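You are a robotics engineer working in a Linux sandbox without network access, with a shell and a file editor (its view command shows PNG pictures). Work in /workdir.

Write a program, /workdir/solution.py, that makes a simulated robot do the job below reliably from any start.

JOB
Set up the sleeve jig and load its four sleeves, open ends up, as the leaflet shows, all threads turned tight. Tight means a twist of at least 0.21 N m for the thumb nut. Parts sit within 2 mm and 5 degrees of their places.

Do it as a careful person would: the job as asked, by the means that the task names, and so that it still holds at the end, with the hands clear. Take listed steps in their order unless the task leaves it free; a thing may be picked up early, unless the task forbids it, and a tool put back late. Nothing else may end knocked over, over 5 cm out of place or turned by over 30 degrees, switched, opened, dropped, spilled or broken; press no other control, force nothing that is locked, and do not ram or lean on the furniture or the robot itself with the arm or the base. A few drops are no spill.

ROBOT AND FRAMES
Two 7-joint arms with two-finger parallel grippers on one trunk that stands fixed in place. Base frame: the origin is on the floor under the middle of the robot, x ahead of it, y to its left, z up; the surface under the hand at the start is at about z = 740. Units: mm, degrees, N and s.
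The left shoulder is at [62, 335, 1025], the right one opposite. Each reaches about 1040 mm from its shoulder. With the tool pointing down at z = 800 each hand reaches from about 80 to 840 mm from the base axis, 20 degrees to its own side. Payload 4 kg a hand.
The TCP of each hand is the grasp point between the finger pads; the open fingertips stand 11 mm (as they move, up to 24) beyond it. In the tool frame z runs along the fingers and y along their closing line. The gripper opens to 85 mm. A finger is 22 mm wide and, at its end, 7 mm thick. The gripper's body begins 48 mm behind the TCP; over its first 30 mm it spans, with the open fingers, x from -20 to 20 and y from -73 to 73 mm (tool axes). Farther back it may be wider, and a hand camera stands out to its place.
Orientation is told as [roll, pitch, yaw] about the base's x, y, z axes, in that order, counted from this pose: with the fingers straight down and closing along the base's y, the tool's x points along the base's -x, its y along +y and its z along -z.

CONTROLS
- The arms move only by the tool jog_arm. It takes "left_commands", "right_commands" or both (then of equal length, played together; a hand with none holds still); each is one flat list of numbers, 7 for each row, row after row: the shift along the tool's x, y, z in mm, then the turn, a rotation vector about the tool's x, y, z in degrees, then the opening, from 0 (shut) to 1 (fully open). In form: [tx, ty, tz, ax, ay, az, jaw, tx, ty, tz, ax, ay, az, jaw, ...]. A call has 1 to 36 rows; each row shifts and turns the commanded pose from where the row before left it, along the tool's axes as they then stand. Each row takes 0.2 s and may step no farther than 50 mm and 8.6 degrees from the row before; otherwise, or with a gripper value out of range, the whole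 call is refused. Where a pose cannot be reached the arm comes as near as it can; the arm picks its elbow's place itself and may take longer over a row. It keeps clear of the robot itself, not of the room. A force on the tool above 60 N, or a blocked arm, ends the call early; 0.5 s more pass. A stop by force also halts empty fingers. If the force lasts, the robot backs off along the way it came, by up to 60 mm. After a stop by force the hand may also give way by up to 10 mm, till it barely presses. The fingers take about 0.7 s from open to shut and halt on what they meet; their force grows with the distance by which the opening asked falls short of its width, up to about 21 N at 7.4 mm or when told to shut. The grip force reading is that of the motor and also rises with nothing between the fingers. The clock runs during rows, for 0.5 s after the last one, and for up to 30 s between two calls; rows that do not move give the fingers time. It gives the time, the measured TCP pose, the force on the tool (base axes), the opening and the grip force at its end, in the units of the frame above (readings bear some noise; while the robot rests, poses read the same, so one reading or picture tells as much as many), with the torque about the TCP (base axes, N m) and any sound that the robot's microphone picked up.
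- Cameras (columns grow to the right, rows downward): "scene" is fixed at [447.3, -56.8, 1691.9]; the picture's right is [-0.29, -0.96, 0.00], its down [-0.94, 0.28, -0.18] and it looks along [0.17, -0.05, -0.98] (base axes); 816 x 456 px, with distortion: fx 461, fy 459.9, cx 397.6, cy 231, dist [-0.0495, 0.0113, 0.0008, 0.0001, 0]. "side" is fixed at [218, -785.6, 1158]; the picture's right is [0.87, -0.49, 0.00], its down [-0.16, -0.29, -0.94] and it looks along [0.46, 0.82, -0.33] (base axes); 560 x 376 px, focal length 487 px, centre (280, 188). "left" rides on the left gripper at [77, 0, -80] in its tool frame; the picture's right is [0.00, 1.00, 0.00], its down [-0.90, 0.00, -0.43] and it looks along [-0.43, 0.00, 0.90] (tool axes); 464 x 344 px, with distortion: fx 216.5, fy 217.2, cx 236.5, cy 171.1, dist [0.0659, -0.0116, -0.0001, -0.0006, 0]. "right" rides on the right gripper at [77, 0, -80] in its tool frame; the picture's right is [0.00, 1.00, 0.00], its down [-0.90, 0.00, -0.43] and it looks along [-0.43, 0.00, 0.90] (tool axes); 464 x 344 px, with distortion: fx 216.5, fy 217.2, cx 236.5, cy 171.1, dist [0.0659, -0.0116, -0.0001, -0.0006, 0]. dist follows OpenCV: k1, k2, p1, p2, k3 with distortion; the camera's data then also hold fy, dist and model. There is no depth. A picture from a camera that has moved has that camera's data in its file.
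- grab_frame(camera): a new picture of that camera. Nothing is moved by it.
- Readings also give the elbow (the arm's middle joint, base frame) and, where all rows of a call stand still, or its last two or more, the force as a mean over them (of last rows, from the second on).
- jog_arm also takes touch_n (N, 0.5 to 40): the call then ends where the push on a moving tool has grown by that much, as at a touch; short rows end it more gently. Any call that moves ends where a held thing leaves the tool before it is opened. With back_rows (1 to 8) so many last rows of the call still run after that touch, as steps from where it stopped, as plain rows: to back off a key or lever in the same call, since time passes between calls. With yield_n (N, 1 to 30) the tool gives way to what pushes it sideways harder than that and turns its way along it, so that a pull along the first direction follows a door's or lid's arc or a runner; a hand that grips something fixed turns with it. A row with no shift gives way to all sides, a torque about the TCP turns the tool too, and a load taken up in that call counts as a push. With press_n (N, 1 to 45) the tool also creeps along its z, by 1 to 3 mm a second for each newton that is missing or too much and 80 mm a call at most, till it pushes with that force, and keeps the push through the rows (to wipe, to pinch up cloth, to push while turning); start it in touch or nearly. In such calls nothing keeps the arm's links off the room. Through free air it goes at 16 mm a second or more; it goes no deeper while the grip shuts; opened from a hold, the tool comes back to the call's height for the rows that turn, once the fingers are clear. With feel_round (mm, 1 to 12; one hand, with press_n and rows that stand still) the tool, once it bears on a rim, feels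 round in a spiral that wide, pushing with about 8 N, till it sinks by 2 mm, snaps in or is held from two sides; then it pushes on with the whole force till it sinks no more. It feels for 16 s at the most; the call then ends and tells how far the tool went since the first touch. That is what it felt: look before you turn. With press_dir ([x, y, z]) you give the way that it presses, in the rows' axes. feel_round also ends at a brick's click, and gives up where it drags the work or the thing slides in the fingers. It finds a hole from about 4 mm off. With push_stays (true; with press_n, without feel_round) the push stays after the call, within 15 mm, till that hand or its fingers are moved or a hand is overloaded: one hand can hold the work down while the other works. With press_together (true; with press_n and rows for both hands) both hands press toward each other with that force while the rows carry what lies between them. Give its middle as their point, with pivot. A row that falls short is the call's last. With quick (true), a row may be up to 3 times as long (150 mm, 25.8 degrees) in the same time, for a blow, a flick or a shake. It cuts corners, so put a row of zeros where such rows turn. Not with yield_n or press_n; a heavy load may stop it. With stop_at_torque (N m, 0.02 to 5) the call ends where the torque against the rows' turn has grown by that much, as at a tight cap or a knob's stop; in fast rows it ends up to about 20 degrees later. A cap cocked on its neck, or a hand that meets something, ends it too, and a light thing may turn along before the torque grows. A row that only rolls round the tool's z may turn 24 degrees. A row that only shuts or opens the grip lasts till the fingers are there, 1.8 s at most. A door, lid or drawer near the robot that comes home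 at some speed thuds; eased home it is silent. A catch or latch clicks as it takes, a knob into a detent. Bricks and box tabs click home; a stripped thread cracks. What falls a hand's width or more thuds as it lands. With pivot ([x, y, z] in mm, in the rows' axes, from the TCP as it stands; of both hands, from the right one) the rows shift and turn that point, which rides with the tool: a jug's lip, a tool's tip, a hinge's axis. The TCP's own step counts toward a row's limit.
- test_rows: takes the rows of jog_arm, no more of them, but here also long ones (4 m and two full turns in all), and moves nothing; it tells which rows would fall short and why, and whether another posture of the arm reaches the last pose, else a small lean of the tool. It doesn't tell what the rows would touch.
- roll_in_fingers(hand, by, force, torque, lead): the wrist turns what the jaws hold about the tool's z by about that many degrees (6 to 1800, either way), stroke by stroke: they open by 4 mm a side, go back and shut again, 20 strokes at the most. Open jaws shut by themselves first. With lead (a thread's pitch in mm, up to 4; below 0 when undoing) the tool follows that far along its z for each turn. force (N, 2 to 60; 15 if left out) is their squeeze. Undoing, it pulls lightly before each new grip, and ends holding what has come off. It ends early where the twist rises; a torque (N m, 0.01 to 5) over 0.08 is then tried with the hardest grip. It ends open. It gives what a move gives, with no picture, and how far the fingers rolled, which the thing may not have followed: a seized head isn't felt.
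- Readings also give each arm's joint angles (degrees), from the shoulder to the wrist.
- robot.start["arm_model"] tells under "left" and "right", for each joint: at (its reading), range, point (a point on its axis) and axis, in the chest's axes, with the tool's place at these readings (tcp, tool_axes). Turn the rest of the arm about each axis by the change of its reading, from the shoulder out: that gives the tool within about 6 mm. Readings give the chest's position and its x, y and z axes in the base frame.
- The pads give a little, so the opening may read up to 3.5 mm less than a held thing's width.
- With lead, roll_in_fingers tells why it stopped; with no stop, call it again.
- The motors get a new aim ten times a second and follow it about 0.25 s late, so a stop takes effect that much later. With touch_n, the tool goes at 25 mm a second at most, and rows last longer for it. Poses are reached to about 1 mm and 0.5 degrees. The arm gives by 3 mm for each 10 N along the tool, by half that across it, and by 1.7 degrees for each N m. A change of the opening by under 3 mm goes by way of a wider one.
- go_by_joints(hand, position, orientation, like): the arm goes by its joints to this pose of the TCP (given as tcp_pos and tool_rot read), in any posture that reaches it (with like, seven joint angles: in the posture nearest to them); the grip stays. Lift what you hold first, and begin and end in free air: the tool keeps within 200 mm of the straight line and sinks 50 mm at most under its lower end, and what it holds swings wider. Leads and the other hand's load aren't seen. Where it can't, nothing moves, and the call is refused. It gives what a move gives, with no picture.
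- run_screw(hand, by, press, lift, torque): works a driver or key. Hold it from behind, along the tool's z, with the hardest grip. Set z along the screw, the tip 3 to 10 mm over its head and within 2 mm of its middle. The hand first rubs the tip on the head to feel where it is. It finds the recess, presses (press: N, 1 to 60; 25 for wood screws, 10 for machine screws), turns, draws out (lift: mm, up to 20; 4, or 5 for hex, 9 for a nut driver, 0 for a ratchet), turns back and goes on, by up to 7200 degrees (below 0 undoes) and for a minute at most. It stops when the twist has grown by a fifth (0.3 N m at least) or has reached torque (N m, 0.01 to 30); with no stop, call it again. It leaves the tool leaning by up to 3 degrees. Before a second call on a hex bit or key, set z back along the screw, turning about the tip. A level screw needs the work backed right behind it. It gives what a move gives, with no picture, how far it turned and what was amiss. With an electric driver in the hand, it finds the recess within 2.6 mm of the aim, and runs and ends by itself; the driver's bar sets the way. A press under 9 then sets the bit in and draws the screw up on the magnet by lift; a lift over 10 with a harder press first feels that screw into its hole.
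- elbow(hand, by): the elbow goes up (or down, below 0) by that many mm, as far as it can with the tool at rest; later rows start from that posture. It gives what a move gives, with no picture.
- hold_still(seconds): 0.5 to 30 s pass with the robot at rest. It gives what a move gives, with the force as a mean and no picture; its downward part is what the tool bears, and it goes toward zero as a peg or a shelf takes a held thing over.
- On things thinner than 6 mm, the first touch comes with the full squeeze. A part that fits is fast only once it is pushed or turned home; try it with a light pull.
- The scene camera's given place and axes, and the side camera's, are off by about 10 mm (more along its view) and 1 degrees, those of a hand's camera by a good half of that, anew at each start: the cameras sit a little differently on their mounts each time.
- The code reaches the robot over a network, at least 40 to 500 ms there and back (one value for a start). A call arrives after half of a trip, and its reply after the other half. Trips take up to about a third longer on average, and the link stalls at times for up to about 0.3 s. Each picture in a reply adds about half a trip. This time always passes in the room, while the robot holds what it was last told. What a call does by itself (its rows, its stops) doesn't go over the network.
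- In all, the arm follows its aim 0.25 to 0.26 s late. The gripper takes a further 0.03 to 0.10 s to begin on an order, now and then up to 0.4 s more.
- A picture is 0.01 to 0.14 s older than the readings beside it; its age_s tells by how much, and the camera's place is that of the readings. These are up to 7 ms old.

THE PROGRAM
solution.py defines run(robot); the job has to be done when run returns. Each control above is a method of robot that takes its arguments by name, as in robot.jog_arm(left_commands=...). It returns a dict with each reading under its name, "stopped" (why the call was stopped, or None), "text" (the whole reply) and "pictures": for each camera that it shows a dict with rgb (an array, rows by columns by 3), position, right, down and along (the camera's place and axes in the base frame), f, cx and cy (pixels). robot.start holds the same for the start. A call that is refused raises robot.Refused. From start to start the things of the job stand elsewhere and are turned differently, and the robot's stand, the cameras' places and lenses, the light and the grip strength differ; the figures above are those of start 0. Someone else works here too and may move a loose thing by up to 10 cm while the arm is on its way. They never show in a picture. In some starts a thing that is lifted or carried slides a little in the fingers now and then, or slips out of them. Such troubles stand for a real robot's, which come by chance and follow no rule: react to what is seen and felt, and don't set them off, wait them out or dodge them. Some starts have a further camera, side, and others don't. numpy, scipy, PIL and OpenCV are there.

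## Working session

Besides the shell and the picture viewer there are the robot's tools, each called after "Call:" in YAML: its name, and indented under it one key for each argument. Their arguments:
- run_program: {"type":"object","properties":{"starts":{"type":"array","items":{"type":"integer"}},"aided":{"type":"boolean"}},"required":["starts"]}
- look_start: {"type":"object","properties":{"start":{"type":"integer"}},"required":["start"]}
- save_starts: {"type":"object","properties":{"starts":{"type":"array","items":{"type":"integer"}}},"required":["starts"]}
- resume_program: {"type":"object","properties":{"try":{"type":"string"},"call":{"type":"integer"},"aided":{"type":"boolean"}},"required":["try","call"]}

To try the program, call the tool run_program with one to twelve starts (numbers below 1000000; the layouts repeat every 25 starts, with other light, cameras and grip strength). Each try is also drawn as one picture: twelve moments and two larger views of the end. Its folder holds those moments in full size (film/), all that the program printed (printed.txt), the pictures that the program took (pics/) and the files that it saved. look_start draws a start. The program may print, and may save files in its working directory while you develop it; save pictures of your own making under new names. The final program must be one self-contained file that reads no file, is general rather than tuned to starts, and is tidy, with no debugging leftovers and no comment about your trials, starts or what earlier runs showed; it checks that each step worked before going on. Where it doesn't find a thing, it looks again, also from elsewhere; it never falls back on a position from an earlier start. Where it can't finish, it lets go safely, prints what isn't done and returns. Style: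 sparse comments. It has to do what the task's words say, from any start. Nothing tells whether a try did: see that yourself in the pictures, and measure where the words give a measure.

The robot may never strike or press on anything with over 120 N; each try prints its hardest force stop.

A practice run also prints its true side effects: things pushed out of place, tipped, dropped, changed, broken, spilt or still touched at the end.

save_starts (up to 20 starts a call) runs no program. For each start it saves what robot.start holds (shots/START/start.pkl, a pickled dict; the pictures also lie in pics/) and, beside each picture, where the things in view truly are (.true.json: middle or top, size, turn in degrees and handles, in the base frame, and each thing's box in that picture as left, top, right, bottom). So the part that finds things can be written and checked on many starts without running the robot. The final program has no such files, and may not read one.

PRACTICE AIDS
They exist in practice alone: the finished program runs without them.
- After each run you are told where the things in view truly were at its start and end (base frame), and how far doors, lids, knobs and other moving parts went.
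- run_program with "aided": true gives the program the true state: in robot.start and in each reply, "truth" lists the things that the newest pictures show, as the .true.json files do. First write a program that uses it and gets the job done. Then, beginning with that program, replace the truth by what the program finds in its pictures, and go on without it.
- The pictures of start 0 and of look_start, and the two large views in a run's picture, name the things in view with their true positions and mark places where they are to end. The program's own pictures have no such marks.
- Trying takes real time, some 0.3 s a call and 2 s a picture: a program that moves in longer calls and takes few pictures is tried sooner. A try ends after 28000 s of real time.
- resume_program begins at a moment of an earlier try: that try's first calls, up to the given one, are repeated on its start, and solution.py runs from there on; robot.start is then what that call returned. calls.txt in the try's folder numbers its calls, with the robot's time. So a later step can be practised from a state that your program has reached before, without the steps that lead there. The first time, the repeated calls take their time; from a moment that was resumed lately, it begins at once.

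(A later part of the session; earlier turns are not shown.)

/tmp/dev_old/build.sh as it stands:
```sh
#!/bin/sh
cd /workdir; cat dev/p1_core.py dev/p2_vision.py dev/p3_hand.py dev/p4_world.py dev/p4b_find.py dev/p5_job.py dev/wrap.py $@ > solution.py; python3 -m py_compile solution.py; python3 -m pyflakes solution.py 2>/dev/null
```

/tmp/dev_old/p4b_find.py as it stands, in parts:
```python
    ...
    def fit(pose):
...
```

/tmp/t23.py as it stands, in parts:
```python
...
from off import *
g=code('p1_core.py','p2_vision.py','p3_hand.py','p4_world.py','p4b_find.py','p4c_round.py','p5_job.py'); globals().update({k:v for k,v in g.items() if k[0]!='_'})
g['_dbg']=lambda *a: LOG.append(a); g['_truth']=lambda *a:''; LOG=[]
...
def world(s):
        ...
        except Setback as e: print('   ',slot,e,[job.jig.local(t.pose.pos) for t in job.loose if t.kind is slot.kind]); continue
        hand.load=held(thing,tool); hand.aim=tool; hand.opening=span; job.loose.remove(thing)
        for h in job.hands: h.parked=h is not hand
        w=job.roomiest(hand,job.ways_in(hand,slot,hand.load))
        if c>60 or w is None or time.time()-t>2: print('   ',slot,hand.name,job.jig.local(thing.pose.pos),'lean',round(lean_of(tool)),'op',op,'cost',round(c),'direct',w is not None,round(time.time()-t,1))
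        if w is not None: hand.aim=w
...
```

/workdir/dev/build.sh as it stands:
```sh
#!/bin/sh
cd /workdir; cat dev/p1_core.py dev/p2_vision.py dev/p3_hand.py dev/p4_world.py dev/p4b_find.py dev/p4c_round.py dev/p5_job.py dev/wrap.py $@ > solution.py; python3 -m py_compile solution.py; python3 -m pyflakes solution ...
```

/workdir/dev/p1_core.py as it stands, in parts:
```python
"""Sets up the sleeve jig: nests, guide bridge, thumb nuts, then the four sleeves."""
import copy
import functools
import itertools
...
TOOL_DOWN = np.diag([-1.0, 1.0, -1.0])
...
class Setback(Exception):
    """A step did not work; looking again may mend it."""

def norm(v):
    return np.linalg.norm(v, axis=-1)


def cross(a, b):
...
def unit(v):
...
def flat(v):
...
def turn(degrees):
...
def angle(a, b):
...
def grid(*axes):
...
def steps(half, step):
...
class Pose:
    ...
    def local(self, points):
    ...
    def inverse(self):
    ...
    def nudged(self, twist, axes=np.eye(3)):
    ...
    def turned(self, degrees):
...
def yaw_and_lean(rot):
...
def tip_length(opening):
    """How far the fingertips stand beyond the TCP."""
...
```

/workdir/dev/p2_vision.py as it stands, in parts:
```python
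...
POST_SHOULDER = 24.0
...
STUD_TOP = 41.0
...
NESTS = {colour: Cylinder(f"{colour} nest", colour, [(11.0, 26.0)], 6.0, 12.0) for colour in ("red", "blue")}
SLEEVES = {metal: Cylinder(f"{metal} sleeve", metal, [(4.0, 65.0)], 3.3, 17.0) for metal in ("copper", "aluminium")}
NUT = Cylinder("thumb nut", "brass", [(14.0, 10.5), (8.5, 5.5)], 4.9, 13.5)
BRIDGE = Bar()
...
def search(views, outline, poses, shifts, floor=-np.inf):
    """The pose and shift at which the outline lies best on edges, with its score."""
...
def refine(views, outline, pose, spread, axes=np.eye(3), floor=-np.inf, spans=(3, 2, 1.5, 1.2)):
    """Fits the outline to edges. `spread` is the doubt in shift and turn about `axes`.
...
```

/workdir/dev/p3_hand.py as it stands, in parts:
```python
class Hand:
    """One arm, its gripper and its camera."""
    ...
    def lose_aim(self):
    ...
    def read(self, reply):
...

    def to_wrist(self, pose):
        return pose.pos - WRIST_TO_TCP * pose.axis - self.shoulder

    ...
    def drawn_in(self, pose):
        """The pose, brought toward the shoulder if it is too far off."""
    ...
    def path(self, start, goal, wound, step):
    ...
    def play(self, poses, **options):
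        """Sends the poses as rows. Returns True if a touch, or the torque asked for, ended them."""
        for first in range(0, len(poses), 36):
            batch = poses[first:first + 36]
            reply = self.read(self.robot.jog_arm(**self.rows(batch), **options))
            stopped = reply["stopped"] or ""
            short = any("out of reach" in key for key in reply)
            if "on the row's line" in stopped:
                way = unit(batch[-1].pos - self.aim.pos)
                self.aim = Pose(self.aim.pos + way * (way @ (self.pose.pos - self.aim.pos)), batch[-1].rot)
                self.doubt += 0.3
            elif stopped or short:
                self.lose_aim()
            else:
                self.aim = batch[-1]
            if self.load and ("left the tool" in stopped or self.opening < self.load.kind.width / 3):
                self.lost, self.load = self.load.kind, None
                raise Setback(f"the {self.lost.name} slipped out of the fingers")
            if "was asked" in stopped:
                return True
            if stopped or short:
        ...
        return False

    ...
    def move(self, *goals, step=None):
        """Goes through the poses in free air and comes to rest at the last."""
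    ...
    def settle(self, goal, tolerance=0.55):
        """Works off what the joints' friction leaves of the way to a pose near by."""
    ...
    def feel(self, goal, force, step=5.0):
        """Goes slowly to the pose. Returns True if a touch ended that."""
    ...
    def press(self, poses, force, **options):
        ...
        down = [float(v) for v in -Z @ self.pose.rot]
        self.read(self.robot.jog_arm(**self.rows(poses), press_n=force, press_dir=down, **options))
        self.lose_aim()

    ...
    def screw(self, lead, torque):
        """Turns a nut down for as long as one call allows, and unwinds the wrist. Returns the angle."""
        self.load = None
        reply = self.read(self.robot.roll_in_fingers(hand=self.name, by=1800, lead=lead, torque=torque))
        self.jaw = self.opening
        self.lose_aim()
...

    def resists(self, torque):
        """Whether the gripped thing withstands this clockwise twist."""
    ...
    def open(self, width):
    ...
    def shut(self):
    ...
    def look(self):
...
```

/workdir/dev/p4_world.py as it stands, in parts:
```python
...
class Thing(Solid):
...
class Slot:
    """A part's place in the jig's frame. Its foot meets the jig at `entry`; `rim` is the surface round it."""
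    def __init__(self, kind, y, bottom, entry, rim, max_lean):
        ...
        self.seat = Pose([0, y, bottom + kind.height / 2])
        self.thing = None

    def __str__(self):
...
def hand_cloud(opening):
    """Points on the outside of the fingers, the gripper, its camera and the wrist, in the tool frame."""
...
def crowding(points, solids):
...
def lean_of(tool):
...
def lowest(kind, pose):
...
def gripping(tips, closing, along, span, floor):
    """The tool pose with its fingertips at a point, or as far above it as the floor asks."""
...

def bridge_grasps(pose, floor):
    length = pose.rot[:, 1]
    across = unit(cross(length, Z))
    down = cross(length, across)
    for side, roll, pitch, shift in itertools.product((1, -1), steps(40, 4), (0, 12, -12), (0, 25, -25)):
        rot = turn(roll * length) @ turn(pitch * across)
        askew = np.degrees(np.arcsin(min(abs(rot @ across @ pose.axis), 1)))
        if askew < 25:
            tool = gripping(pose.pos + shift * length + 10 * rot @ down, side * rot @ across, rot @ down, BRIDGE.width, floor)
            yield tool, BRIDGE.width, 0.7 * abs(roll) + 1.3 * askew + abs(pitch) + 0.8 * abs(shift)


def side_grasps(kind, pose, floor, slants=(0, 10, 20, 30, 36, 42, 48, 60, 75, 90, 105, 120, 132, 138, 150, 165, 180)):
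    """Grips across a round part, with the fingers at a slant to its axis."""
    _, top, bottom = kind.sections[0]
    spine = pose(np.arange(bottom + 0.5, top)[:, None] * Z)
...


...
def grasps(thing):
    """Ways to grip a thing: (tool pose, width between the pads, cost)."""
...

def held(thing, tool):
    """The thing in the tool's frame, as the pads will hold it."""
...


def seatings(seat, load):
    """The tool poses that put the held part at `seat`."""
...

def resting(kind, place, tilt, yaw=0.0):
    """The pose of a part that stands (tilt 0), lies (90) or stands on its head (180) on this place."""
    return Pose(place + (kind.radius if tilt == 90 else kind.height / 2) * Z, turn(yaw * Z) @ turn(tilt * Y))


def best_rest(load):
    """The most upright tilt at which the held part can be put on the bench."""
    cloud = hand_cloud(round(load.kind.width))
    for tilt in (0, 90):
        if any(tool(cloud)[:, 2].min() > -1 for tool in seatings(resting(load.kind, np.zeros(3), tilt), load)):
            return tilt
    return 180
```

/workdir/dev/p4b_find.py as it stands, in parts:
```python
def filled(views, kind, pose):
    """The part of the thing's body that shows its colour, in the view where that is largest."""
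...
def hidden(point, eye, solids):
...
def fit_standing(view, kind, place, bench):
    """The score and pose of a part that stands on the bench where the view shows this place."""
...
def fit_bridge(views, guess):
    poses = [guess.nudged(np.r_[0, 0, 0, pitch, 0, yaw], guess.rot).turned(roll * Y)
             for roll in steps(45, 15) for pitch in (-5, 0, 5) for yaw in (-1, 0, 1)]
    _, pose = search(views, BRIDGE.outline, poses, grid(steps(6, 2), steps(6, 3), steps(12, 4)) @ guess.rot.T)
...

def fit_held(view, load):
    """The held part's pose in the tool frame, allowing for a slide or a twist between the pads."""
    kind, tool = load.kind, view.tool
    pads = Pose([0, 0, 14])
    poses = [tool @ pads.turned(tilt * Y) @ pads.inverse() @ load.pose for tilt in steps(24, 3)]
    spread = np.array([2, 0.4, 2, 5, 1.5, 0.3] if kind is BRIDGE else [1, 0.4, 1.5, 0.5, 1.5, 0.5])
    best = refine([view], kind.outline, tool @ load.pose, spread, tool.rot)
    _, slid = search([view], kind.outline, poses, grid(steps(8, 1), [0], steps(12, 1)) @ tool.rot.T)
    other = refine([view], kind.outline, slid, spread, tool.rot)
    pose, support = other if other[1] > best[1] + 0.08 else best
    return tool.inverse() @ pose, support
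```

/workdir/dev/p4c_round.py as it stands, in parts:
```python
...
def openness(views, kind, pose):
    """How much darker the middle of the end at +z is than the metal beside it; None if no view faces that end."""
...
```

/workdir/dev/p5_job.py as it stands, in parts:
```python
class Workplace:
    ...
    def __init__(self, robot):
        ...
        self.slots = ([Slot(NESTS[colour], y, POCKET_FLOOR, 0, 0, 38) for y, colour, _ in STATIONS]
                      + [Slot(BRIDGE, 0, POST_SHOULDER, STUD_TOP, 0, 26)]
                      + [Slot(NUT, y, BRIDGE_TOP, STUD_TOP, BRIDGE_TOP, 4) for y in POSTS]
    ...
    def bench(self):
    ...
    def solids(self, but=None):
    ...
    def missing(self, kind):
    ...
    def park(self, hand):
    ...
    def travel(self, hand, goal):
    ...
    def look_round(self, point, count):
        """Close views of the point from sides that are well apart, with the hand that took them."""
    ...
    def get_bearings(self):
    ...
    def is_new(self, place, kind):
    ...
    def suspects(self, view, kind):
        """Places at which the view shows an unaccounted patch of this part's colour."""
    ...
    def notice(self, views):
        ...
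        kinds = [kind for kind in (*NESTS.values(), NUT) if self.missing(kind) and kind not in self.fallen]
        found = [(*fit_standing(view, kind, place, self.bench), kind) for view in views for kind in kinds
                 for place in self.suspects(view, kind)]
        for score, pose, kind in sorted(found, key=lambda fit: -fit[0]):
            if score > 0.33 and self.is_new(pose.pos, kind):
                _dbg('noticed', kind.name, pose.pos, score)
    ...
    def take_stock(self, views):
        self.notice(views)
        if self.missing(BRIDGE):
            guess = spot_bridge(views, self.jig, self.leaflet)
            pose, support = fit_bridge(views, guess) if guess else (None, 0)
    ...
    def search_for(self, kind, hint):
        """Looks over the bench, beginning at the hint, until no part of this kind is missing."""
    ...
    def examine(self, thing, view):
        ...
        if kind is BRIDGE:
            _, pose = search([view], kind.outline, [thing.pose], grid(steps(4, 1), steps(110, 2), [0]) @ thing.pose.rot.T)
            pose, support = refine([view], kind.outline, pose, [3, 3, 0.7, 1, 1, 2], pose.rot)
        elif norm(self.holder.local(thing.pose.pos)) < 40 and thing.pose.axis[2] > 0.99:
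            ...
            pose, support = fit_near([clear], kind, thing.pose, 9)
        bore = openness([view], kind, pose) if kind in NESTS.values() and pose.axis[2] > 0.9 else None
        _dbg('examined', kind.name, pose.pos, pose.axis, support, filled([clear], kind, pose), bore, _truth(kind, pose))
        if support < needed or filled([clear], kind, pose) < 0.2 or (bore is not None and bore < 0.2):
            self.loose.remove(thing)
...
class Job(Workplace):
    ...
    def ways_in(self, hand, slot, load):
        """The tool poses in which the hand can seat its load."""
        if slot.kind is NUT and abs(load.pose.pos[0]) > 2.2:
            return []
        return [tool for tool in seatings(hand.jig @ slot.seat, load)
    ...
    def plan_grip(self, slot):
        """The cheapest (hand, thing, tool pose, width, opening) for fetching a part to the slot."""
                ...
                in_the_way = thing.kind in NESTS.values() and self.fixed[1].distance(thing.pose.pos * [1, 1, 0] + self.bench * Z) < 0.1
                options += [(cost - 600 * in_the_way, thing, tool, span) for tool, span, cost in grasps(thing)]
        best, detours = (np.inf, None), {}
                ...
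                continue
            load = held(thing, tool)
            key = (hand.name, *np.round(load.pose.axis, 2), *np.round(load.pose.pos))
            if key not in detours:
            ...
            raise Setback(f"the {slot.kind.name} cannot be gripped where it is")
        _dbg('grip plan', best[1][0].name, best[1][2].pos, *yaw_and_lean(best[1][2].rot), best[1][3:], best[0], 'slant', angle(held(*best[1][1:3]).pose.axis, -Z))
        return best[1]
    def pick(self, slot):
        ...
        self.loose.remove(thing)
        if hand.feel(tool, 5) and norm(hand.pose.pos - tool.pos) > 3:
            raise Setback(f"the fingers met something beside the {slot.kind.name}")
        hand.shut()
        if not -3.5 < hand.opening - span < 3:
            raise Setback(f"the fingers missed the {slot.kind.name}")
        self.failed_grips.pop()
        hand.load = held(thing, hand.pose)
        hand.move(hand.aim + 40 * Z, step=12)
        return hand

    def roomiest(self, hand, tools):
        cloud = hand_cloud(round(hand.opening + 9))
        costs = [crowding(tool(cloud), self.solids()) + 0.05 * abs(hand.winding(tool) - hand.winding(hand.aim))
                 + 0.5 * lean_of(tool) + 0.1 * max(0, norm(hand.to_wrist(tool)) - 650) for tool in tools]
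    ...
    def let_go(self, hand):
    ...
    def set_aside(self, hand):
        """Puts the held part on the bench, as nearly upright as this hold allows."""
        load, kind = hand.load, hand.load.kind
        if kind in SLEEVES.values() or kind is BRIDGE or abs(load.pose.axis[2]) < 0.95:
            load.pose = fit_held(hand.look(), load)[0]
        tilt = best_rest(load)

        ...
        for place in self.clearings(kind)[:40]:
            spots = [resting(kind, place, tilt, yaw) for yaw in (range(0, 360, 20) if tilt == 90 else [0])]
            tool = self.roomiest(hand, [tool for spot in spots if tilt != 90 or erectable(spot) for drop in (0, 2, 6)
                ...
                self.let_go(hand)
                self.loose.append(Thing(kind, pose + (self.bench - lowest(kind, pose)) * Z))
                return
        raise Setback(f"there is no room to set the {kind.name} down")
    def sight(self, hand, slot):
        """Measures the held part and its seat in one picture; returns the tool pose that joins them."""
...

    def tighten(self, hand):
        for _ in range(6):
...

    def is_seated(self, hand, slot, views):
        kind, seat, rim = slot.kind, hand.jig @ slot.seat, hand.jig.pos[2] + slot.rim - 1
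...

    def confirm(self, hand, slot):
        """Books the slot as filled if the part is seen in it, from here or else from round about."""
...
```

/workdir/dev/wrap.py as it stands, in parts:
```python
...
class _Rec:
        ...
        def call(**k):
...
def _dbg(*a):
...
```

View /workdir/runs/010_start8/film.png

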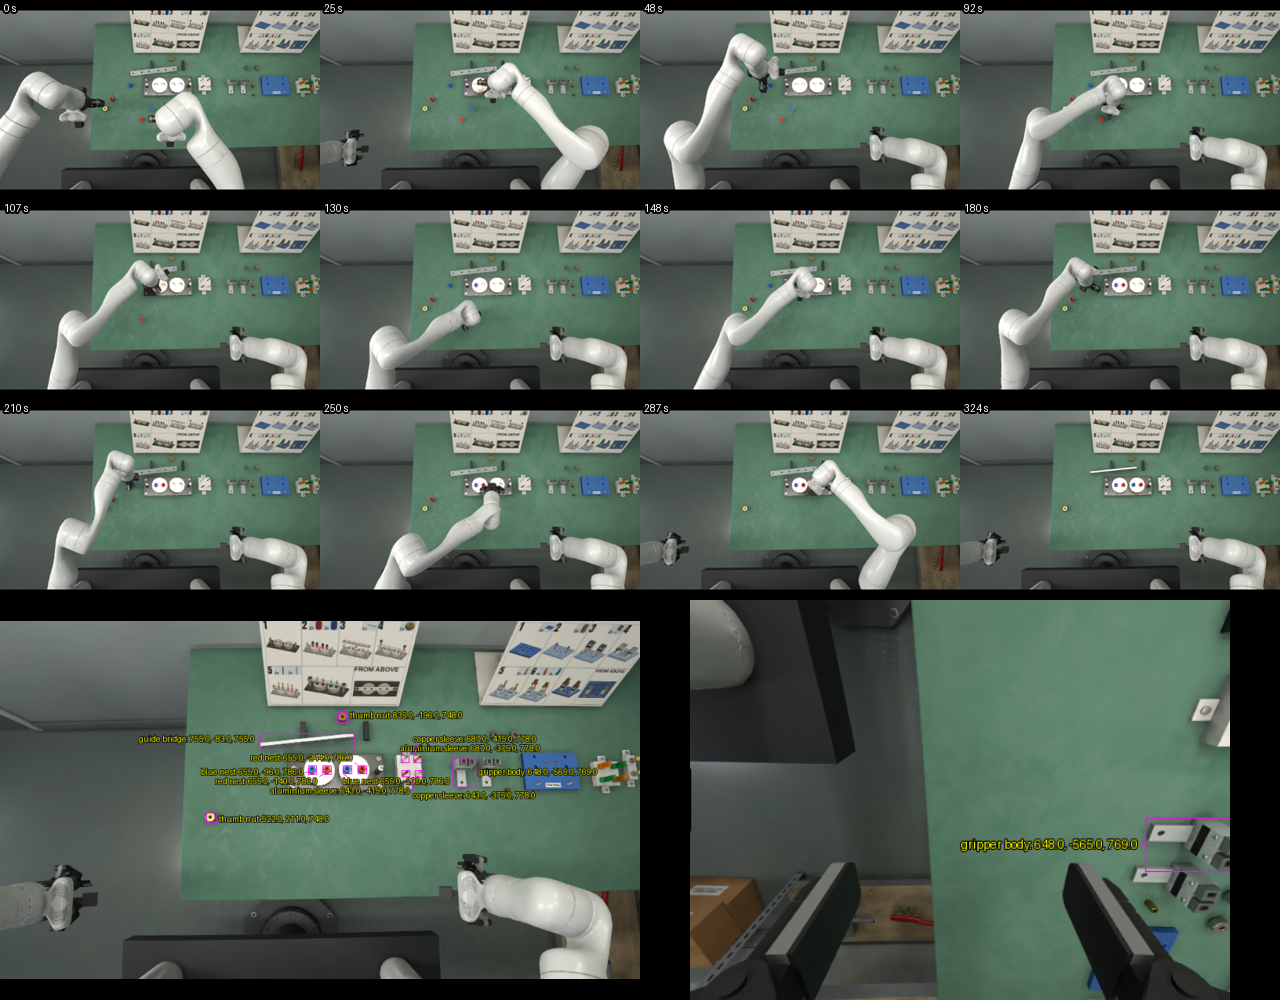

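```bash
cd /workdir; cp -r dev /tmp/dev_v2; python3 - <<'EOF'
import re
def sub(f,a,b,n=1):
    s=open('dev/'+f).read(); assert s.count(a)>=1,(f,a); assert n!=1 or s.count(a)==1,(f,a,s.count(a)); open('dev/'+f,'w').write(s.replace(a,b))
# hand
sub('p3_hand.py','if "was asked" in stopped:','if "asked" in stopped:')
sub('p3_hand.py','''    def to_wrist(self, pose):''','''    def call(self, control, **arguments):
        try:
            return self.read(getattr(self.robot, control)(**arguments))
        except self.robot.Refused as refusal:
            raise Setback(f"the {self.name} hand refused: {refusal}")

    def to_wrist(self, pose):''')
sub('p3_hand.py','reply = self.read(self.robot.jog_arm(**self.rows(batch), **options))','reply = self.call("jog_arm", **self.rows(batch), **options)')
sub('p3_hand.py','self.read(self.robot.jog_arm(**self.rows(poses), press_n=force, press_dir=down, **options))','self.call("jog_arm", **self.rows(poses), press_n=force, press_dir=down, **options)')
sub('p3_hand.py','reply = self.read(self.robot.roll_in_fingers(hand=self.name, by=1800, lead=lead, torque=torque))','reply = self.call("roll_in_fingers", hand=self.name, by=1800, lead=lead, torque=torque)')
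# world
s=open('dev/p4_world.py').read()
a=s.index('def bridge_grasps'); b=s.index('def side_grasps')
s=s[:a]+'''def bridge_grasps(pose, floor):
    """Grips across the bridge's width; if it is far rolled over, upright grips that reach down round all of it."""
    length = pose.rot[:, 1]
    across = unit(cross(length, Z))
    down = cross(length, across)
    rolled = (np.degrees(np.arctan2(pose.axis @ across, -pose.axis @ down)) + 90) % 180 - 90
    span = BRIDGE.width if abs(rolled) < 14 else np.ptp(pose(BRIDGE.surface) @ across)
    square = turn(-rolled * length) if abs(rolled) < 14 else np.eye(3)
    for side, roll, pitch, shift in itertools.product((1, -1), (0, 5, -5), steps(24, 12), steps(50, 25)):
        rot = square @ turn(roll * length) @ turn(pitch * across)
        tips = pose.pos + shift * length + (10 if abs(rolled) < 14 else 14) * rot @ down
        yield gripping(tips, side * rot @ across, rot @ down, span, floor), span, 2 * abs(roll) + abs(pitch) + 0.8 * abs(shift)


'''+s[b:]
a=s.index('def held(thing'); b=s.index('def seatings')
s=s[:a]+'''def held(thing, tool, span):
    """The thing in the tool's frame, as pads this far apart hold it."""
    pose = tool.inverse() @ thing.pose
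    if thing.kind is BRIDGE:
        pose = pose.turned(180 * Y) if pose.axis[2] > 0 else pose
        length = unit(pose.rot[:, 1] * [1, 0, 1])
        up = Y if span < 18 else unit(pose.axis * [1, abs(pose.axis[1]) > 0.2, 1])
        rot = np.c_[unit(cross(length, up)), length, unit(cross(cross(length, up), length))]
    elif abs(pose.axis[1]) > 0.7:
        rot = turn(-90 * np.sign(pose.axis[1]) * X)
    else:
        axis = unit(pose.axis * [1, 0, 1])
        rot = np.c_[cross(Y, axis), Y, axis]
    return Thing(thing.kind, Pose(pose.pos * [1, 0, 1], rot))


'''+s[b:]
a=s.index('def resting')
s=s[:a]+'''def resting(kind, place, tilt, yaw=0.0):
    """The pose of a part that stands (tilt 0), lies (90) or stands on its head (180) on this place."""
    pose = Pose(place, turn(yaw * Z) @ turn(tilt * Y))
    return pose + (pose.pos[2] - lowest(kind, pose)) * Z


def best_rest(load):
    """The most upright tilt at which the held part can be put on the bench."""
    cloud = hand_cloud(round(load.kind.width))
    for tilt in (0, 90) if load.kind is not BRIDGE else (0, 15, 30, 45):
        if any(tool(cloud)[:, 2].min() > -1 and (load.kind is not BRIDGE or lean_of(tool) < 20)
               for tool in seatings(resting(load.kind, np.zeros(3), tilt), load)):
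            return tilt
    return 180 if load.kind is not BRIDGE else 54
'''
s=s.replace("        self.thing = None\n","        self.thing, self.done = None, False\n")
open('dev/p4_world.py','w').write(s)
# find
s=open('dev/p4b_find.py').read()
s=s[:s.index('def fit_held')]+'''def fit_held(view, load):
    """The held part's pose in the tool frame, allowing for a downward slide or a twist between the pads."""
    kind, tool = load.kind, view.tool
    closing, pads = tool.rot[:, 1], Pose([0, 0, 14])
    # One picture cannot tell distance, so the fit keeps to shifts across the line of sight.
    sideways = unit(cross(closing, tool(load.pose.pos) - view.camera.pos))
    axes = np.c_[sideways, closing, cross(sideways, closing)]
    spread = [2, 0.4, 0, 4, 1.5, 2] if kind is BRIDGE else [0.5, 0.4, 0, 0.5, 1.0, 0.5]
    kept = refine([view], kind.outline, tool @ load.pose, spread, axes)
    poses = [tool @ pads.turned(tilt * Y) @ pads.inverse() @ load.pose for tilt in steps(30, 2)]
    _, pose = search([view], kind.outline, poses, np.arange(-3, 20)[:, None] * cross(closing, cross(closing, Z)))
    slid = refine([view], kind.outline, pose, spread, axes)
    _dbg('kept', kept[1], 'slid', slid[1], tool.local(slid[0].pos) - load.pose.pos)
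    pose, support = slid if slid[1] > kept[1] + 0.15 else kept
    return tool.inverse() @ pose, support
'''
s=s.replace("for roll in steps(45, 15) for pitch in (-5, 0, 5) for yaw in (-1, 0, 1)]","for roll in range(-75, 91, 15) for pitch in (-5, 0, 5) for yaw in (-1, 0, 1)]")
open('dev/p4b_find.py','w').write(s)
# job
f='p5_job.py'
sub(f,'[Slot(BRIDGE, 0, POST_SHOULDER, STUD_TOP, 0, 26)]','[Slot(BRIDGE, 0, POST_SHOULDER, STUD_TOP, 0, 20)]')
sub(f,'''        found = [(*fit_standing(view, kind, place, self.bench), kind) for view in views for kind in kinds
                 for place in self.suspects(view, kind)]
        for score, pose, kind in sorted(found, key=lambda fit: -fit[0]):
            if score > 0.33 and self.is_new(pose.pos, kind):''','''        found = [(*fit_standing(view, kind, place, self.bench), kind, view.camera.pos) for view in views for kind in kinds
                 for place in self.suspects(view, kind)]
        for score, pose, kind, eye in sorted(found, key=lambda fit: -fit[0]):
            if score > 0.33 and self.is_new(pose.pos, kind) and not hidden(pose(kind.height / 2 * Z), eye, self.solids()):''')
sub(f,'''        if self.missing(BRIDGE):
            guess''','''        if self.missing(BRIDGE) and len(views) > 1:
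            guess''')
sub(f,'''            _, pose = search([view], kind.outline, [thing.pose], grid(steps(4, 1), steps(110, 2), [0]) @ thing.pose.rot.T)
''','''            poses = [thing.pose.nudged(np.r_[0, 0, 0, 0, 0, yaw]) for yaw in steps(6, 1.5)]
            across = unit(cross(thing.pose.rot[:, 1], Z))
            _, pose = search([view], kind.outline, poses, grid(steps(15, 1.5), steps(108, 3)) @ [across, thing.pose.rot[:, 1]])
''')
sub(f,'''        bore = openness([view], kind, pose) if kind in NESTS.values() and pose.axis[2] > 0.9 else None
''','')
sub(f,"support, filled([clear], kind, pose), bore, _truth","support, filled([clear], kind, pose), _truth")
sub(f," or (bore is not None and bore < 0.2):",":")
sub(f,"options += [(cost - 600 * in_the_way, thing, tool, span) for tool, span, cost in grasps(thing)]",
 "urgency = 600 * in_the_way + 0.3 * self.jig.local(thing.pose.pos)[1]\n                options += [(cost - urgency, thing, tool, span) for tool, span, cost in grasps(thing)]")
sub(f,"            load = held(thing, tool)\n","            load = held(thing, tool, span)\n")
sub(f,"angle(held(*best[1][1:3]).pose.axis, -Z))","angle(held(*best[1][1:4]).pose.axis, -Z))")
sub(f,'''        if hand.feel(tool, 5) and norm(hand.pose.pos - tool.pos) > 3:
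            raise Setback(f"the fingers met something beside the {slot.kind.name}")
        hand.shut()
        if not -3.5 < hand.opening - span < 3:
            raise Setback(f"the fingers missed the {slot.kind.name}")
        self.failed_grips.pop()
        hand.load = held(thing, hand.pose)
''','''        if not hand.feel(tool, 5):
            hand.settle(tool, 0.9)
        elif norm(hand.pose.pos - tool.pos) > 3:
            raise Setback(f"the fingers met something beside the {slot.kind.name}")
        hand.shut()
        if not (6 < hand.opening < 35 if slot.kind is BRIDGE else -3.5 < hand.opening - span < 3):
            raise Setback(f"the fingers missed the {slot.kind.name}")
        self.failed_grips.pop()
        hand.load = held(thing, hand.pose, hand.opening)
''')
sub('p3_hand.py',"self.opening < self.load.kind.width / 3):","self.opening < 3):")
sub(f,'''        if kind in SLEEVES.values() or kind is BRIDGE or abs(load.pose.axis[2]) < 0.95:
            load.pose = fit_held(hand.look(), load)[0]
''','''        load.pose = fit_held(hand.look(), load)[0]
''')
sub(f,"for yaw in (range(0, 360, 20) if tilt == 90 else [0])]","for yaw in range(0, 360, 180 if kind is BRIDGE else 20 if tilt == 90 else 360)]")
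sub(f,'''                self.loose.append(Thing(kind, pose + (self.bench - lowest(kind, pose)) * Z))
''','''                pose = resting(kind, place, 0) if kind is BRIDGE else pose + (self.bench - lowest(kind, pose)) * Z
                self.loose.append(Thing(kind, pose))
''')
s=open('dev/'+f).read()
a=s.index('    def tighten'); b=s.index('    def is_seated')
s=s[:a]+'''    def take_hold_on_stud(self, slot):
        """Grips a thumb nut that already sits on its stud."""
        load = Thing(NUT, Pose([0, 0, tip_length(NUT.width) - 2], TOOL_DOWN))
        for hand in sorted(self.hands, key=lambda hand: hand.parked):
            tool = self.roomiest(hand, self.ways_in(hand, slot, load), slot.thing)
            if tool:
                hand.jaw = NUT.width + 16
                self.travel(hand, tool + 30 * Z)
                hand.feel(tool, 5)
                hand.settle(tool)
                return hand
        raise Setback(f"the {slot} is out of reach")

    def tighten(self, hand, slot):
        for _ in range(6):
            rolled = hand.screw(self.THREAD_LEAD, 0.32)
            hand.shut()
            if abs(hand.opening - NUT.width) > 4:
                self.lose_track(slot)
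                raise Setback("the thumb nut has left its stud")
            tight = hand.resists(0.26)
            _dbg('rolled', rolled, hand.pose.pos, tight, hand.torque * 100)
            if tight:
                return
        self.lose_track(slot)
        raise Setback("the thumb nut does not get tight")

'''+s[b:]
a=s.index('    def confirm')
s=s[:a]+'''    def lose_track(self, slot):
        slot.thing, self.hint = None, self.jig(slot.seat.pos)
        self.fallen.add(slot.kind)

    def confirm(self, hand, slot):
        """Books the slot as done if the part is seen in it, from here or else from round about."""
        seat = self.jig @ slot.seat
        slot.thing = Thing(slot.kind, seat)
        slot.done = self.is_seated(hand, slot, [hand.look()])
        if not slot.done:
            hand, views = self.look_round(seat(slot.kind.height / 2 * Z), 2)
            slot.done = bool(views) and self.is_seated(hand, slot, views)
        if not slot.done:
            self.lose_track(slot)
            raise Setback(f"the {slot.kind.name} is not seated")

    def fill(self, slot):
        """One go at a slot: it is filled, or a part for it is put down better placed."""
        if slot.thing:
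            hand = self.take_hold_on_stud(slot) if slot.kind is NUT else min(self.hands, key=lambda hand: hand.parked)
        else:
            if self.missing(slot.kind):
                self.search_for(slot.kind, self.hint)
            if not any(thing.kind is slot.kind for thing in self.loose):
                raise Setback(f"no {slot.kind.name} was found")
            hand = self.pick(slot)
            tool = self.roomiest(hand, self.ways_in(hand, slot, hand.load))
            if tool is None:
                return self.set_aside(hand)
            self.seat(hand, slot, tool)
            slot.thing = Thing(slot.kind, self.jig @ slot.seat)
        if slot.kind is NUT:
            self.tighten(hand, slot)
        if hand.jaw == 0:
            self.let_go(hand)
        self.confirm(hand, slot)

    def recover(self, slot):
        """Leaves both hands empty and in free air."""
        for hand in self.hands:
            if hand.load:
                with reported():
                    hand.move(hand.aim + 20 * Z, step=10)
                    self.set_aside(hand)
            if hand.lost:
                self.fallen.add(hand.lost)
                self.hint, hand.lost = hand.pose.pos, None
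                if slot.kind is not NUT and norm(flat(self.hint - self.jig(slot.seat.pos))) < 30:
                    slot.thing = Thing(slot.kind, self.jig @ slot.seat)
            if not hand.load and hand.pose.pos[2] < self.bench + 140:
                with reported():
                    hand.open(hand.jaw or min(hand.opening + 8, 85))
                    hand.move(hand.drawn_in(hand.aim + 50 * unit(Z - hand.aim.axis)), step=20)

    def work_on(self, slot):
        for _ in range(self.ATTEMPTS):
            try:
                _dbg('-----', slot)
                self.fill(slot)
            except Setback as setback:
                print(f"{slot}: {setback}")
                self.recover(slot)
            if slot.done:
                return
        raise Setback(f"gave up on the {slot}")

    def finish(self):
        for hand in self.hands:
            with reported():
                self.park(hand)
        undone = [str(slot) for slot in self.slots if not slot.done]
        print("Not done: " + "; ".join(undone) if undone else "The jig is set up and loaded.")


def run(robot):
    job = Job(robot)
    with reported():
        job.get_bearings()
        for slot in job.slots:
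            job.work_on(slot)
    job.finish()
'''
s=s.replace("def roomiest(self, hand, tools):","def roomiest(self, hand, tools, but=None):").replace("costs = [crowding(tool(cloud), self.solids()) + 0.05","costs = [crowding(tool(cloud), self.solids(but)) + 0.05")
open('dev/'+f,'w').write(s)
sub('p1_core.py','import copy\n','import contextlib\nimport copy\n')
sub('p1_core.py','''def norm(v):''','''@contextlib.contextmanager
def reported():
    try:
        yield
    except Setback as setback:
        print(setback)


def norm(v):''')
EOF
cat > dev/inject.py <<'EOF'


# ---- development: deliberate drops ----
import random as _rnd
_P = dict(nest=0.5, bridge=0.5, nut=0.5, sleeve=0.5); _MAX = dict(nest=3, bridge=1, nut=2, sleeve=3); _NOSCREW = True
_count = dict.fromkeys(_P, 0); _play = Hand.play; _R = None
def _dropping_play(self, poses, **options):
    global _R
    _R = _R or _rnd.Random(int(sum(self.robot.start['left_tcp_pos']) * 10) + _SEED)
    key = self.load and self.load.kind.name.split()[-1]
    if key and not options and norm(flat(poses[-1].pos - self.aim.pos)) > 60 and _count[key] < _MAX[key] and _R.random() < _P[key]:
        _count[key] += 1
        far = [i for i, p in enumerate(poses) if norm(flat(p.pos - self.aim.pos)) > 20 and norm(flat(p.pos - poses[-1].pos)) > 10]
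        r = _R.choice(far); batch = (poses[:r + 5] + [poses[-1]] * 5)[:r + 5][:36]
        rows = self.rows(batch); c = rows[self.name + '_commands']
        for i in range(r, min(r + 3, len(batch))): c[7 * i + 6] = (self.opening + 10) / 85
        self.call('jog_arm', **rows); self.lose_aim(); self.play([self.aim]) if False else None
        _dbg('*** DROPPED', self.load.kind.name, 'near', batch[r].pos)
        self.lost, self.load = self.load.kind, None
        raise Setback('dropped on purpose')
    return _play(self, poses, **options)
Hand.play = _dropping_play
_SEED = 0
if _NOSCREW:
    Job.tighten = lambda self, hand, slot: None
    _seated = Job.is_seated
    Job.is_seated = lambda self, hand, slot, views: slot.kind is NUT or _seated(self, hand, slot, views)
EOF
sh dev/build.sh dev/inject.py; sed -i 's/hand.load=held(thing,tool);/hand.load=held(thing,tool,span);/; s/if c>60 or w is None/if w is None/' /tmp/t23.py; python3 /tmp/t23.py $(seq 0 24) 2>&1 | cut -c1-170
```

```text
start 0 [ 605. -170.  785.]
    thumb nut 128 mm left of the middle right [ -5. 284. -37.] lean 0 op 46 cost -64 direct True 2.2
start 1 [ 555. -220.  785.]
start 2 [ 555. -220.  785.]
    thumb nut 128 mm left of the middle right [-70. 234. -37.] lean 0 op 46 cost -49 direct True 2.9
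start 3 [ 655. -170.  785.]
start 4 [ 605. -220.  785.]
    thumb nut 128 mm left of the middle right [-119.  165.  -37.] lean 0 op 46 cost -29 direct True 2.3
start 5 [ 605. -220.  785.]
start 6 [655. -70. 785.]
    guide bridge right [135.   0. -26.] lean 24 op 48 cost 304 direct False 0.1
    thumb nut 128 mm left of the middle left [-137.  252.  -37.] lean 0 op 46 cost -42 direct True 2.2
start 7 [ 555. -170.  785.]
    thumb nut 128 mm left of the middle right [-11. 349. -37.] lean 0 op 46 cost -83 direct True 2.2
    thumb nut 128 mm right of the middle left [166. 240. -37.] lean 0 op 46 cost 111 direct False 2.2
start 8 [ 655. -170.  785.]
    guide bridge right [ 98.  86. -31.] lean 5 op 47 cost 248 direct False 0.7
    thumb nut 128 mm left of the middle right [-133.  381.  -37.] lean 10 op 46 cost 68 direct False 3.4
    thumb nut 128 mm right of the middle right [180. -26. -37.] lean 20 op 46 cost 205 direct False 1.7
start 9 [ 605. -120.  785.]
    thumb nut 128 mm right of the middle left [ 92. 290. -37.] lean 0 op 46 cost 83 direct False 2.1
start 10 [ 555. -170.  785.]
    thumb nut 128 mm left of the middle right [ 80. 254. -37.] lean 0 op 46 cost -55 direct True 2.5
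    thumb nut 128 mm right of the middle right [-111.  -18.  -37.] lean 0 op 46 cost 26 direct True 2.4
start 11 [605. -20. 785.]
    thumb nut 128 mm left of the middle left [ 38. 233. -37.] lean 0 op 46 cost -37 direct True 2.9
start 12 [ 605. -120.  785.]
    thumb nut 128 mm left of the middle right [-149.  349.  -37.] lean 0 op 46 cost -83 direct True 2.2
start 13 [ 605. -220.  785.]
    thumb nut 128 mm left of the middle left [113. 301. -37.] lean 0 op 46 cost -57 direct True 2.1
    thumb nut 128 mm right of the middle right [-164.  130.  -37.] lean 0 op 46 cost -6 direct True 2.2
start 14 [655. -20. 785.]
    thumb nut 128 mm left of the middle left [-12. 302. -37.] lean 0 op 46 cost -57 direct True 2.5
    thumb nut 128 mm right of the middle left [ 46. 221. -37.] lean 0 op 46 cost 103 direct False 3.4
start 15 [605. -70. 785.]
    thumb nut 128 mm left of the middle left [ 54. 198. -37.] lean 0 op 46 cost -27 direct True 2.6
    thumb nut 128 mm right of the middle right [-137.   63.  -37.] lean 0 op 46 cost 13 direct True 2.7
start 16 [655. -70. 785.]
    guide bridge the guide bridge cannot be gripped where it is [array([142.,   1., -26.])]
    thumb nut 128 mm left of the middle left [-187.  198.  -37.] lean 0 op 46 cost -26 direct True 2.5
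    thumb nut 128 mm right of the middle right [-156.   41.  -37.] lean 0 op 46 cost 20 direct True 2.2
start 17 [ 605. -170.  785.]
    thumb nut 128 mm left of the middle left [ 88. 285. -37.] lean 0 op 46 cost -52 direct True 2.2
    thumb nut 128 mm right of the middle right [-146.   32.  -37.] lean 0 op 46 cost 22 direct True 2.5
start 18 [ 605. -170.  785.]
    red nest 74 mm right of the middle left [279. 175. -32.] lean 36 op 33 cost 62 direct False 2.1
    guide bridge right [ 92.  15. -33.] lean 12 op 42 cost 275 direct False 3.4
    thumb nut 128 mm left of the middle right [-106.  286.  -37.] lean 0 op 46 cost -64 direct True 2.9
start 19 [ 655. -170.  785.]
    red nest 74 mm right of the middle right [ 69.  -5. -32.] lean 0 op 40 cost 27 direct True 4.5
    thumb nut 128 mm left of the middle left [ 97. 270. -37.] lean 10 op 46 cost 112 direct False 3.0
    thumb nut 128 mm right of the middle left [128. 206. -37.] lean 20 op 46 cost 128 direct False 1.5
start 20 [ 605. -170.  785.]
    thumb nut 128 mm left of the middle left [ 57. 319. -37.] lean 0 op 46 cost -62 direct True 2.4
    thumb nut 128 mm right of the middle right [-105.   30.  -37.] lean 0 op 46 cost 23 direct True 2.6
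start 21 [ 555. -170.  785.]
    thumb nut 128 mm left of the middle right [ 83.  48. -37.] lean 0 op 46 cost 8 direct True 2.8
    thumb nut 128 mm right of the middle right [190. -52. -37.] lean 0 op 46 cost 40 direct True 2.6
start 22 [605. -70. 785.]
    thumb nut 128 mm left of the middle left [ 64. 277. -37.] lean 0 op 46 cost -49 direct True 2.4
    thumb nut 128 mm right of the middle right [-140.   86.  -37.] lean 0 op 46 cost 6 direct True 2.4
start 23 [555. -70. 785.]
    thumb nut 128 mm left of the middle left [ 67. 196. -37.] lean 0 op 46 cost -27 direct True 2.4
    thumb nut 128 mm right of the middle right [-167.   33.  -37.] lean 0 op 46 cost 22 direct True 2.6
start 24 [ 555. -120.  785.]
    thumb nut 128 mm left of the middle right [-39. 255. -37.] lean 0 op 46 cost -55 direct True 2.7
    thumb nut 128 mm right of the middle right [147. 167. -37.] lean 10 op 46 cost 130 direct False 3.3
```

```bash
cd /workdir; python3 - <<'EOF'
def sub(f,a,b,n=1):
    s=open('dev/'+f).read(); assert s.count(a)==1,(f,a,s.count(a)); open('dev/'+f,'w').write(s.replace(a,b))
s=open('dev/p4_world.py').read()
a=s.index('def bridge_grasps'); b=s.index('def side_grasps')
s=s[:a]+'''def bridge_grasps(pose, floor):
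    """Grips across the bridge's width; if it is far rolled over, upright grips that reach down round all of it."""
    length = pose.rot[:, 1]
    across = unit(cross(length, Z))
    down = cross(length, across)
    rolled = (np.degrees(np.arctan2(pose.axis @ across, -pose.axis @ down)) + 90) % 180 - 90
    square, deep = (turn(rolled * length), 10) if abs(rolled) < 12 else (np.eye(3), 14)
    for side, roll, pitch, shift in itertools.product((1, -1), steps(20, 5), steps(24, 12), steps(50, 25)):
        rot = square @ turn(roll * length) @ turn(pitch * across)
        span = np.ptp(pose(BRIDGE.surface) @ rot @ across)
        tool = gripping(pose.pos + shift * length + deep * rot @ down, side * rot @ across, rot @ down, span, floor)
        yield tool, span, 3 * abs(roll) + abs(pitch) + 0.8 * abs(shift)


'''+s[b:]
open('dev/p4_world.py','w').write(s)
sub('p4_world.py','abs(pose.axis[1]) > 0.2, 1])','abs(pose.axis[1]) > 0.12, 1])')
sub('p4_world.py','(load.kind is not BRIDGE or lean_of(tool) < 20)','(load.kind is not BRIDGE or abs(tool.rot[2, 1]) < 0.4)')
sub('p5_job.py','''        if slot.kind is NUT and abs(load.pose.pos[0]) > 2.2:
''','''        if (slot.kind is NUT and abs(load.pose.pos[0]) > 2.2) or (slot.kind is BRIDGE and abs(load.pose.axis[1]) > 0.12):
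''')
sub('p5_job.py','[Slot(BRIDGE, 0, POST_SHOULDER, STUD_TOP, 0, 20)]','[Slot(BRIDGE, 0, POST_SHOULDER, STUD_TOP, 0, 28)]')
sub('p4b_find.py','[2, 0.4, 0, 4, 1.5, 2] if kind is BRIDGE','[2, 0.4, 0, 0.4, 1.5, 0.4] if kind is BRIDGE')
EOF
cat > /tmp/t31.py <<'EOF'
import sys; sys.path.insert(0,'/tmp')
from t23 import *
p=Pose([700,0,750],turn(8*Y)); t=min(bridge_grasps(p,700),key=lambda g:g[2]); print(t[0].axis,p.axis,t[1])
for s in map(int,sys.argv[1:]):
    job=world(s); job.loose=[t for t in job.loose if t.kind not in NESTS.values()]
    for sl in job.slots[:4]: sl.thing=Thing(sl.kind,job.jig@sl.seat)
    slot=job.slots[4]
    hand,thing,tool,span,op=job.plan_grip(slot); l=held(thing,tool,span)
    print(s,hand.name,tool.pos-thing.pose.pos,yaw_and_lean(tool.rot),round(span,1),op,LOG[-1][-3],best_rest(l),len(job.ways_in(hand,slot,l)))
l=held(thing,tool,10); print(best_rest(l),l.pose.rot)
EOF
python3 /tmp/t31.py 3 6 8 10 11 14 16 18 19 24
```

```text
[-0.14  0.   -0.99] [0.14 0.   0.99] 29.999999999999886
3 right [-1.16 -2.57 23.07] (np.float64(-91.47414875463022), array([11.84, -5.34,  0.  ])) 30.8 49 42.55358443587908 0 2
6 right [ -1.   -30.11  23.79] (np.float64(-88.93657274374024), array([24.03, -4.7 ,  0.  ])) 30.8 49 77.83619014723332 0 1
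8 right [  1.86 -24.94  12.57] (np.float64(-84.0), array([ 0.52, -4.97,  0.  ])) 30.0 48 268.3809537895668 30 0
10 right [ 0.    0.   19.14] (np.float64(-84.0), array([ 0., -0.,  0.])) 30.0 48 53.16415294141882 0 2
11 right [ 0.69 19.85 21.66] (np.float64(-92.0), array([23.99, -0.84,  0.  ])) 30.0 48 89.18140565288013 0 1
14 right [-1.27 -5.05 23.79] (np.float64(-91.93657274374024), array([23.75, -5.95,  0.  ])) 30.8 49 51.60701790231387 0 1
16 right [-3.2  -0.45 25.15] (np.float64(-82.0), array([  2.09, -14.85,   0.  ])) 31.6 50 214.9165735340678 0 0
18 right [ 0.   -1.78 13.84] (np.float64(-90.0), array([12., -0.,  0.])) 30.9 42 277.49538207694746 30 0
19 right [-1.1   0.   21.28] (np.float64(-90.0), array([ 0., -5.,  0.])) 30.8 49 40.33115656000772 0 2
24 right [-0.09  2.63 20.93] (np.float64(-88.0), array([-11.99,  -0.42,   0.  ])) 30.0 48 59.057632638323966 0 2
54 [[ 0.21  0.98  0.  ]
 [-0.   -0.    1.  ]
 [ 0.98 -0.21  0.  ]]
```

```bash
cd /workdir; sh dev/build.sh dev/inject.py
```

```text
(no output)
```

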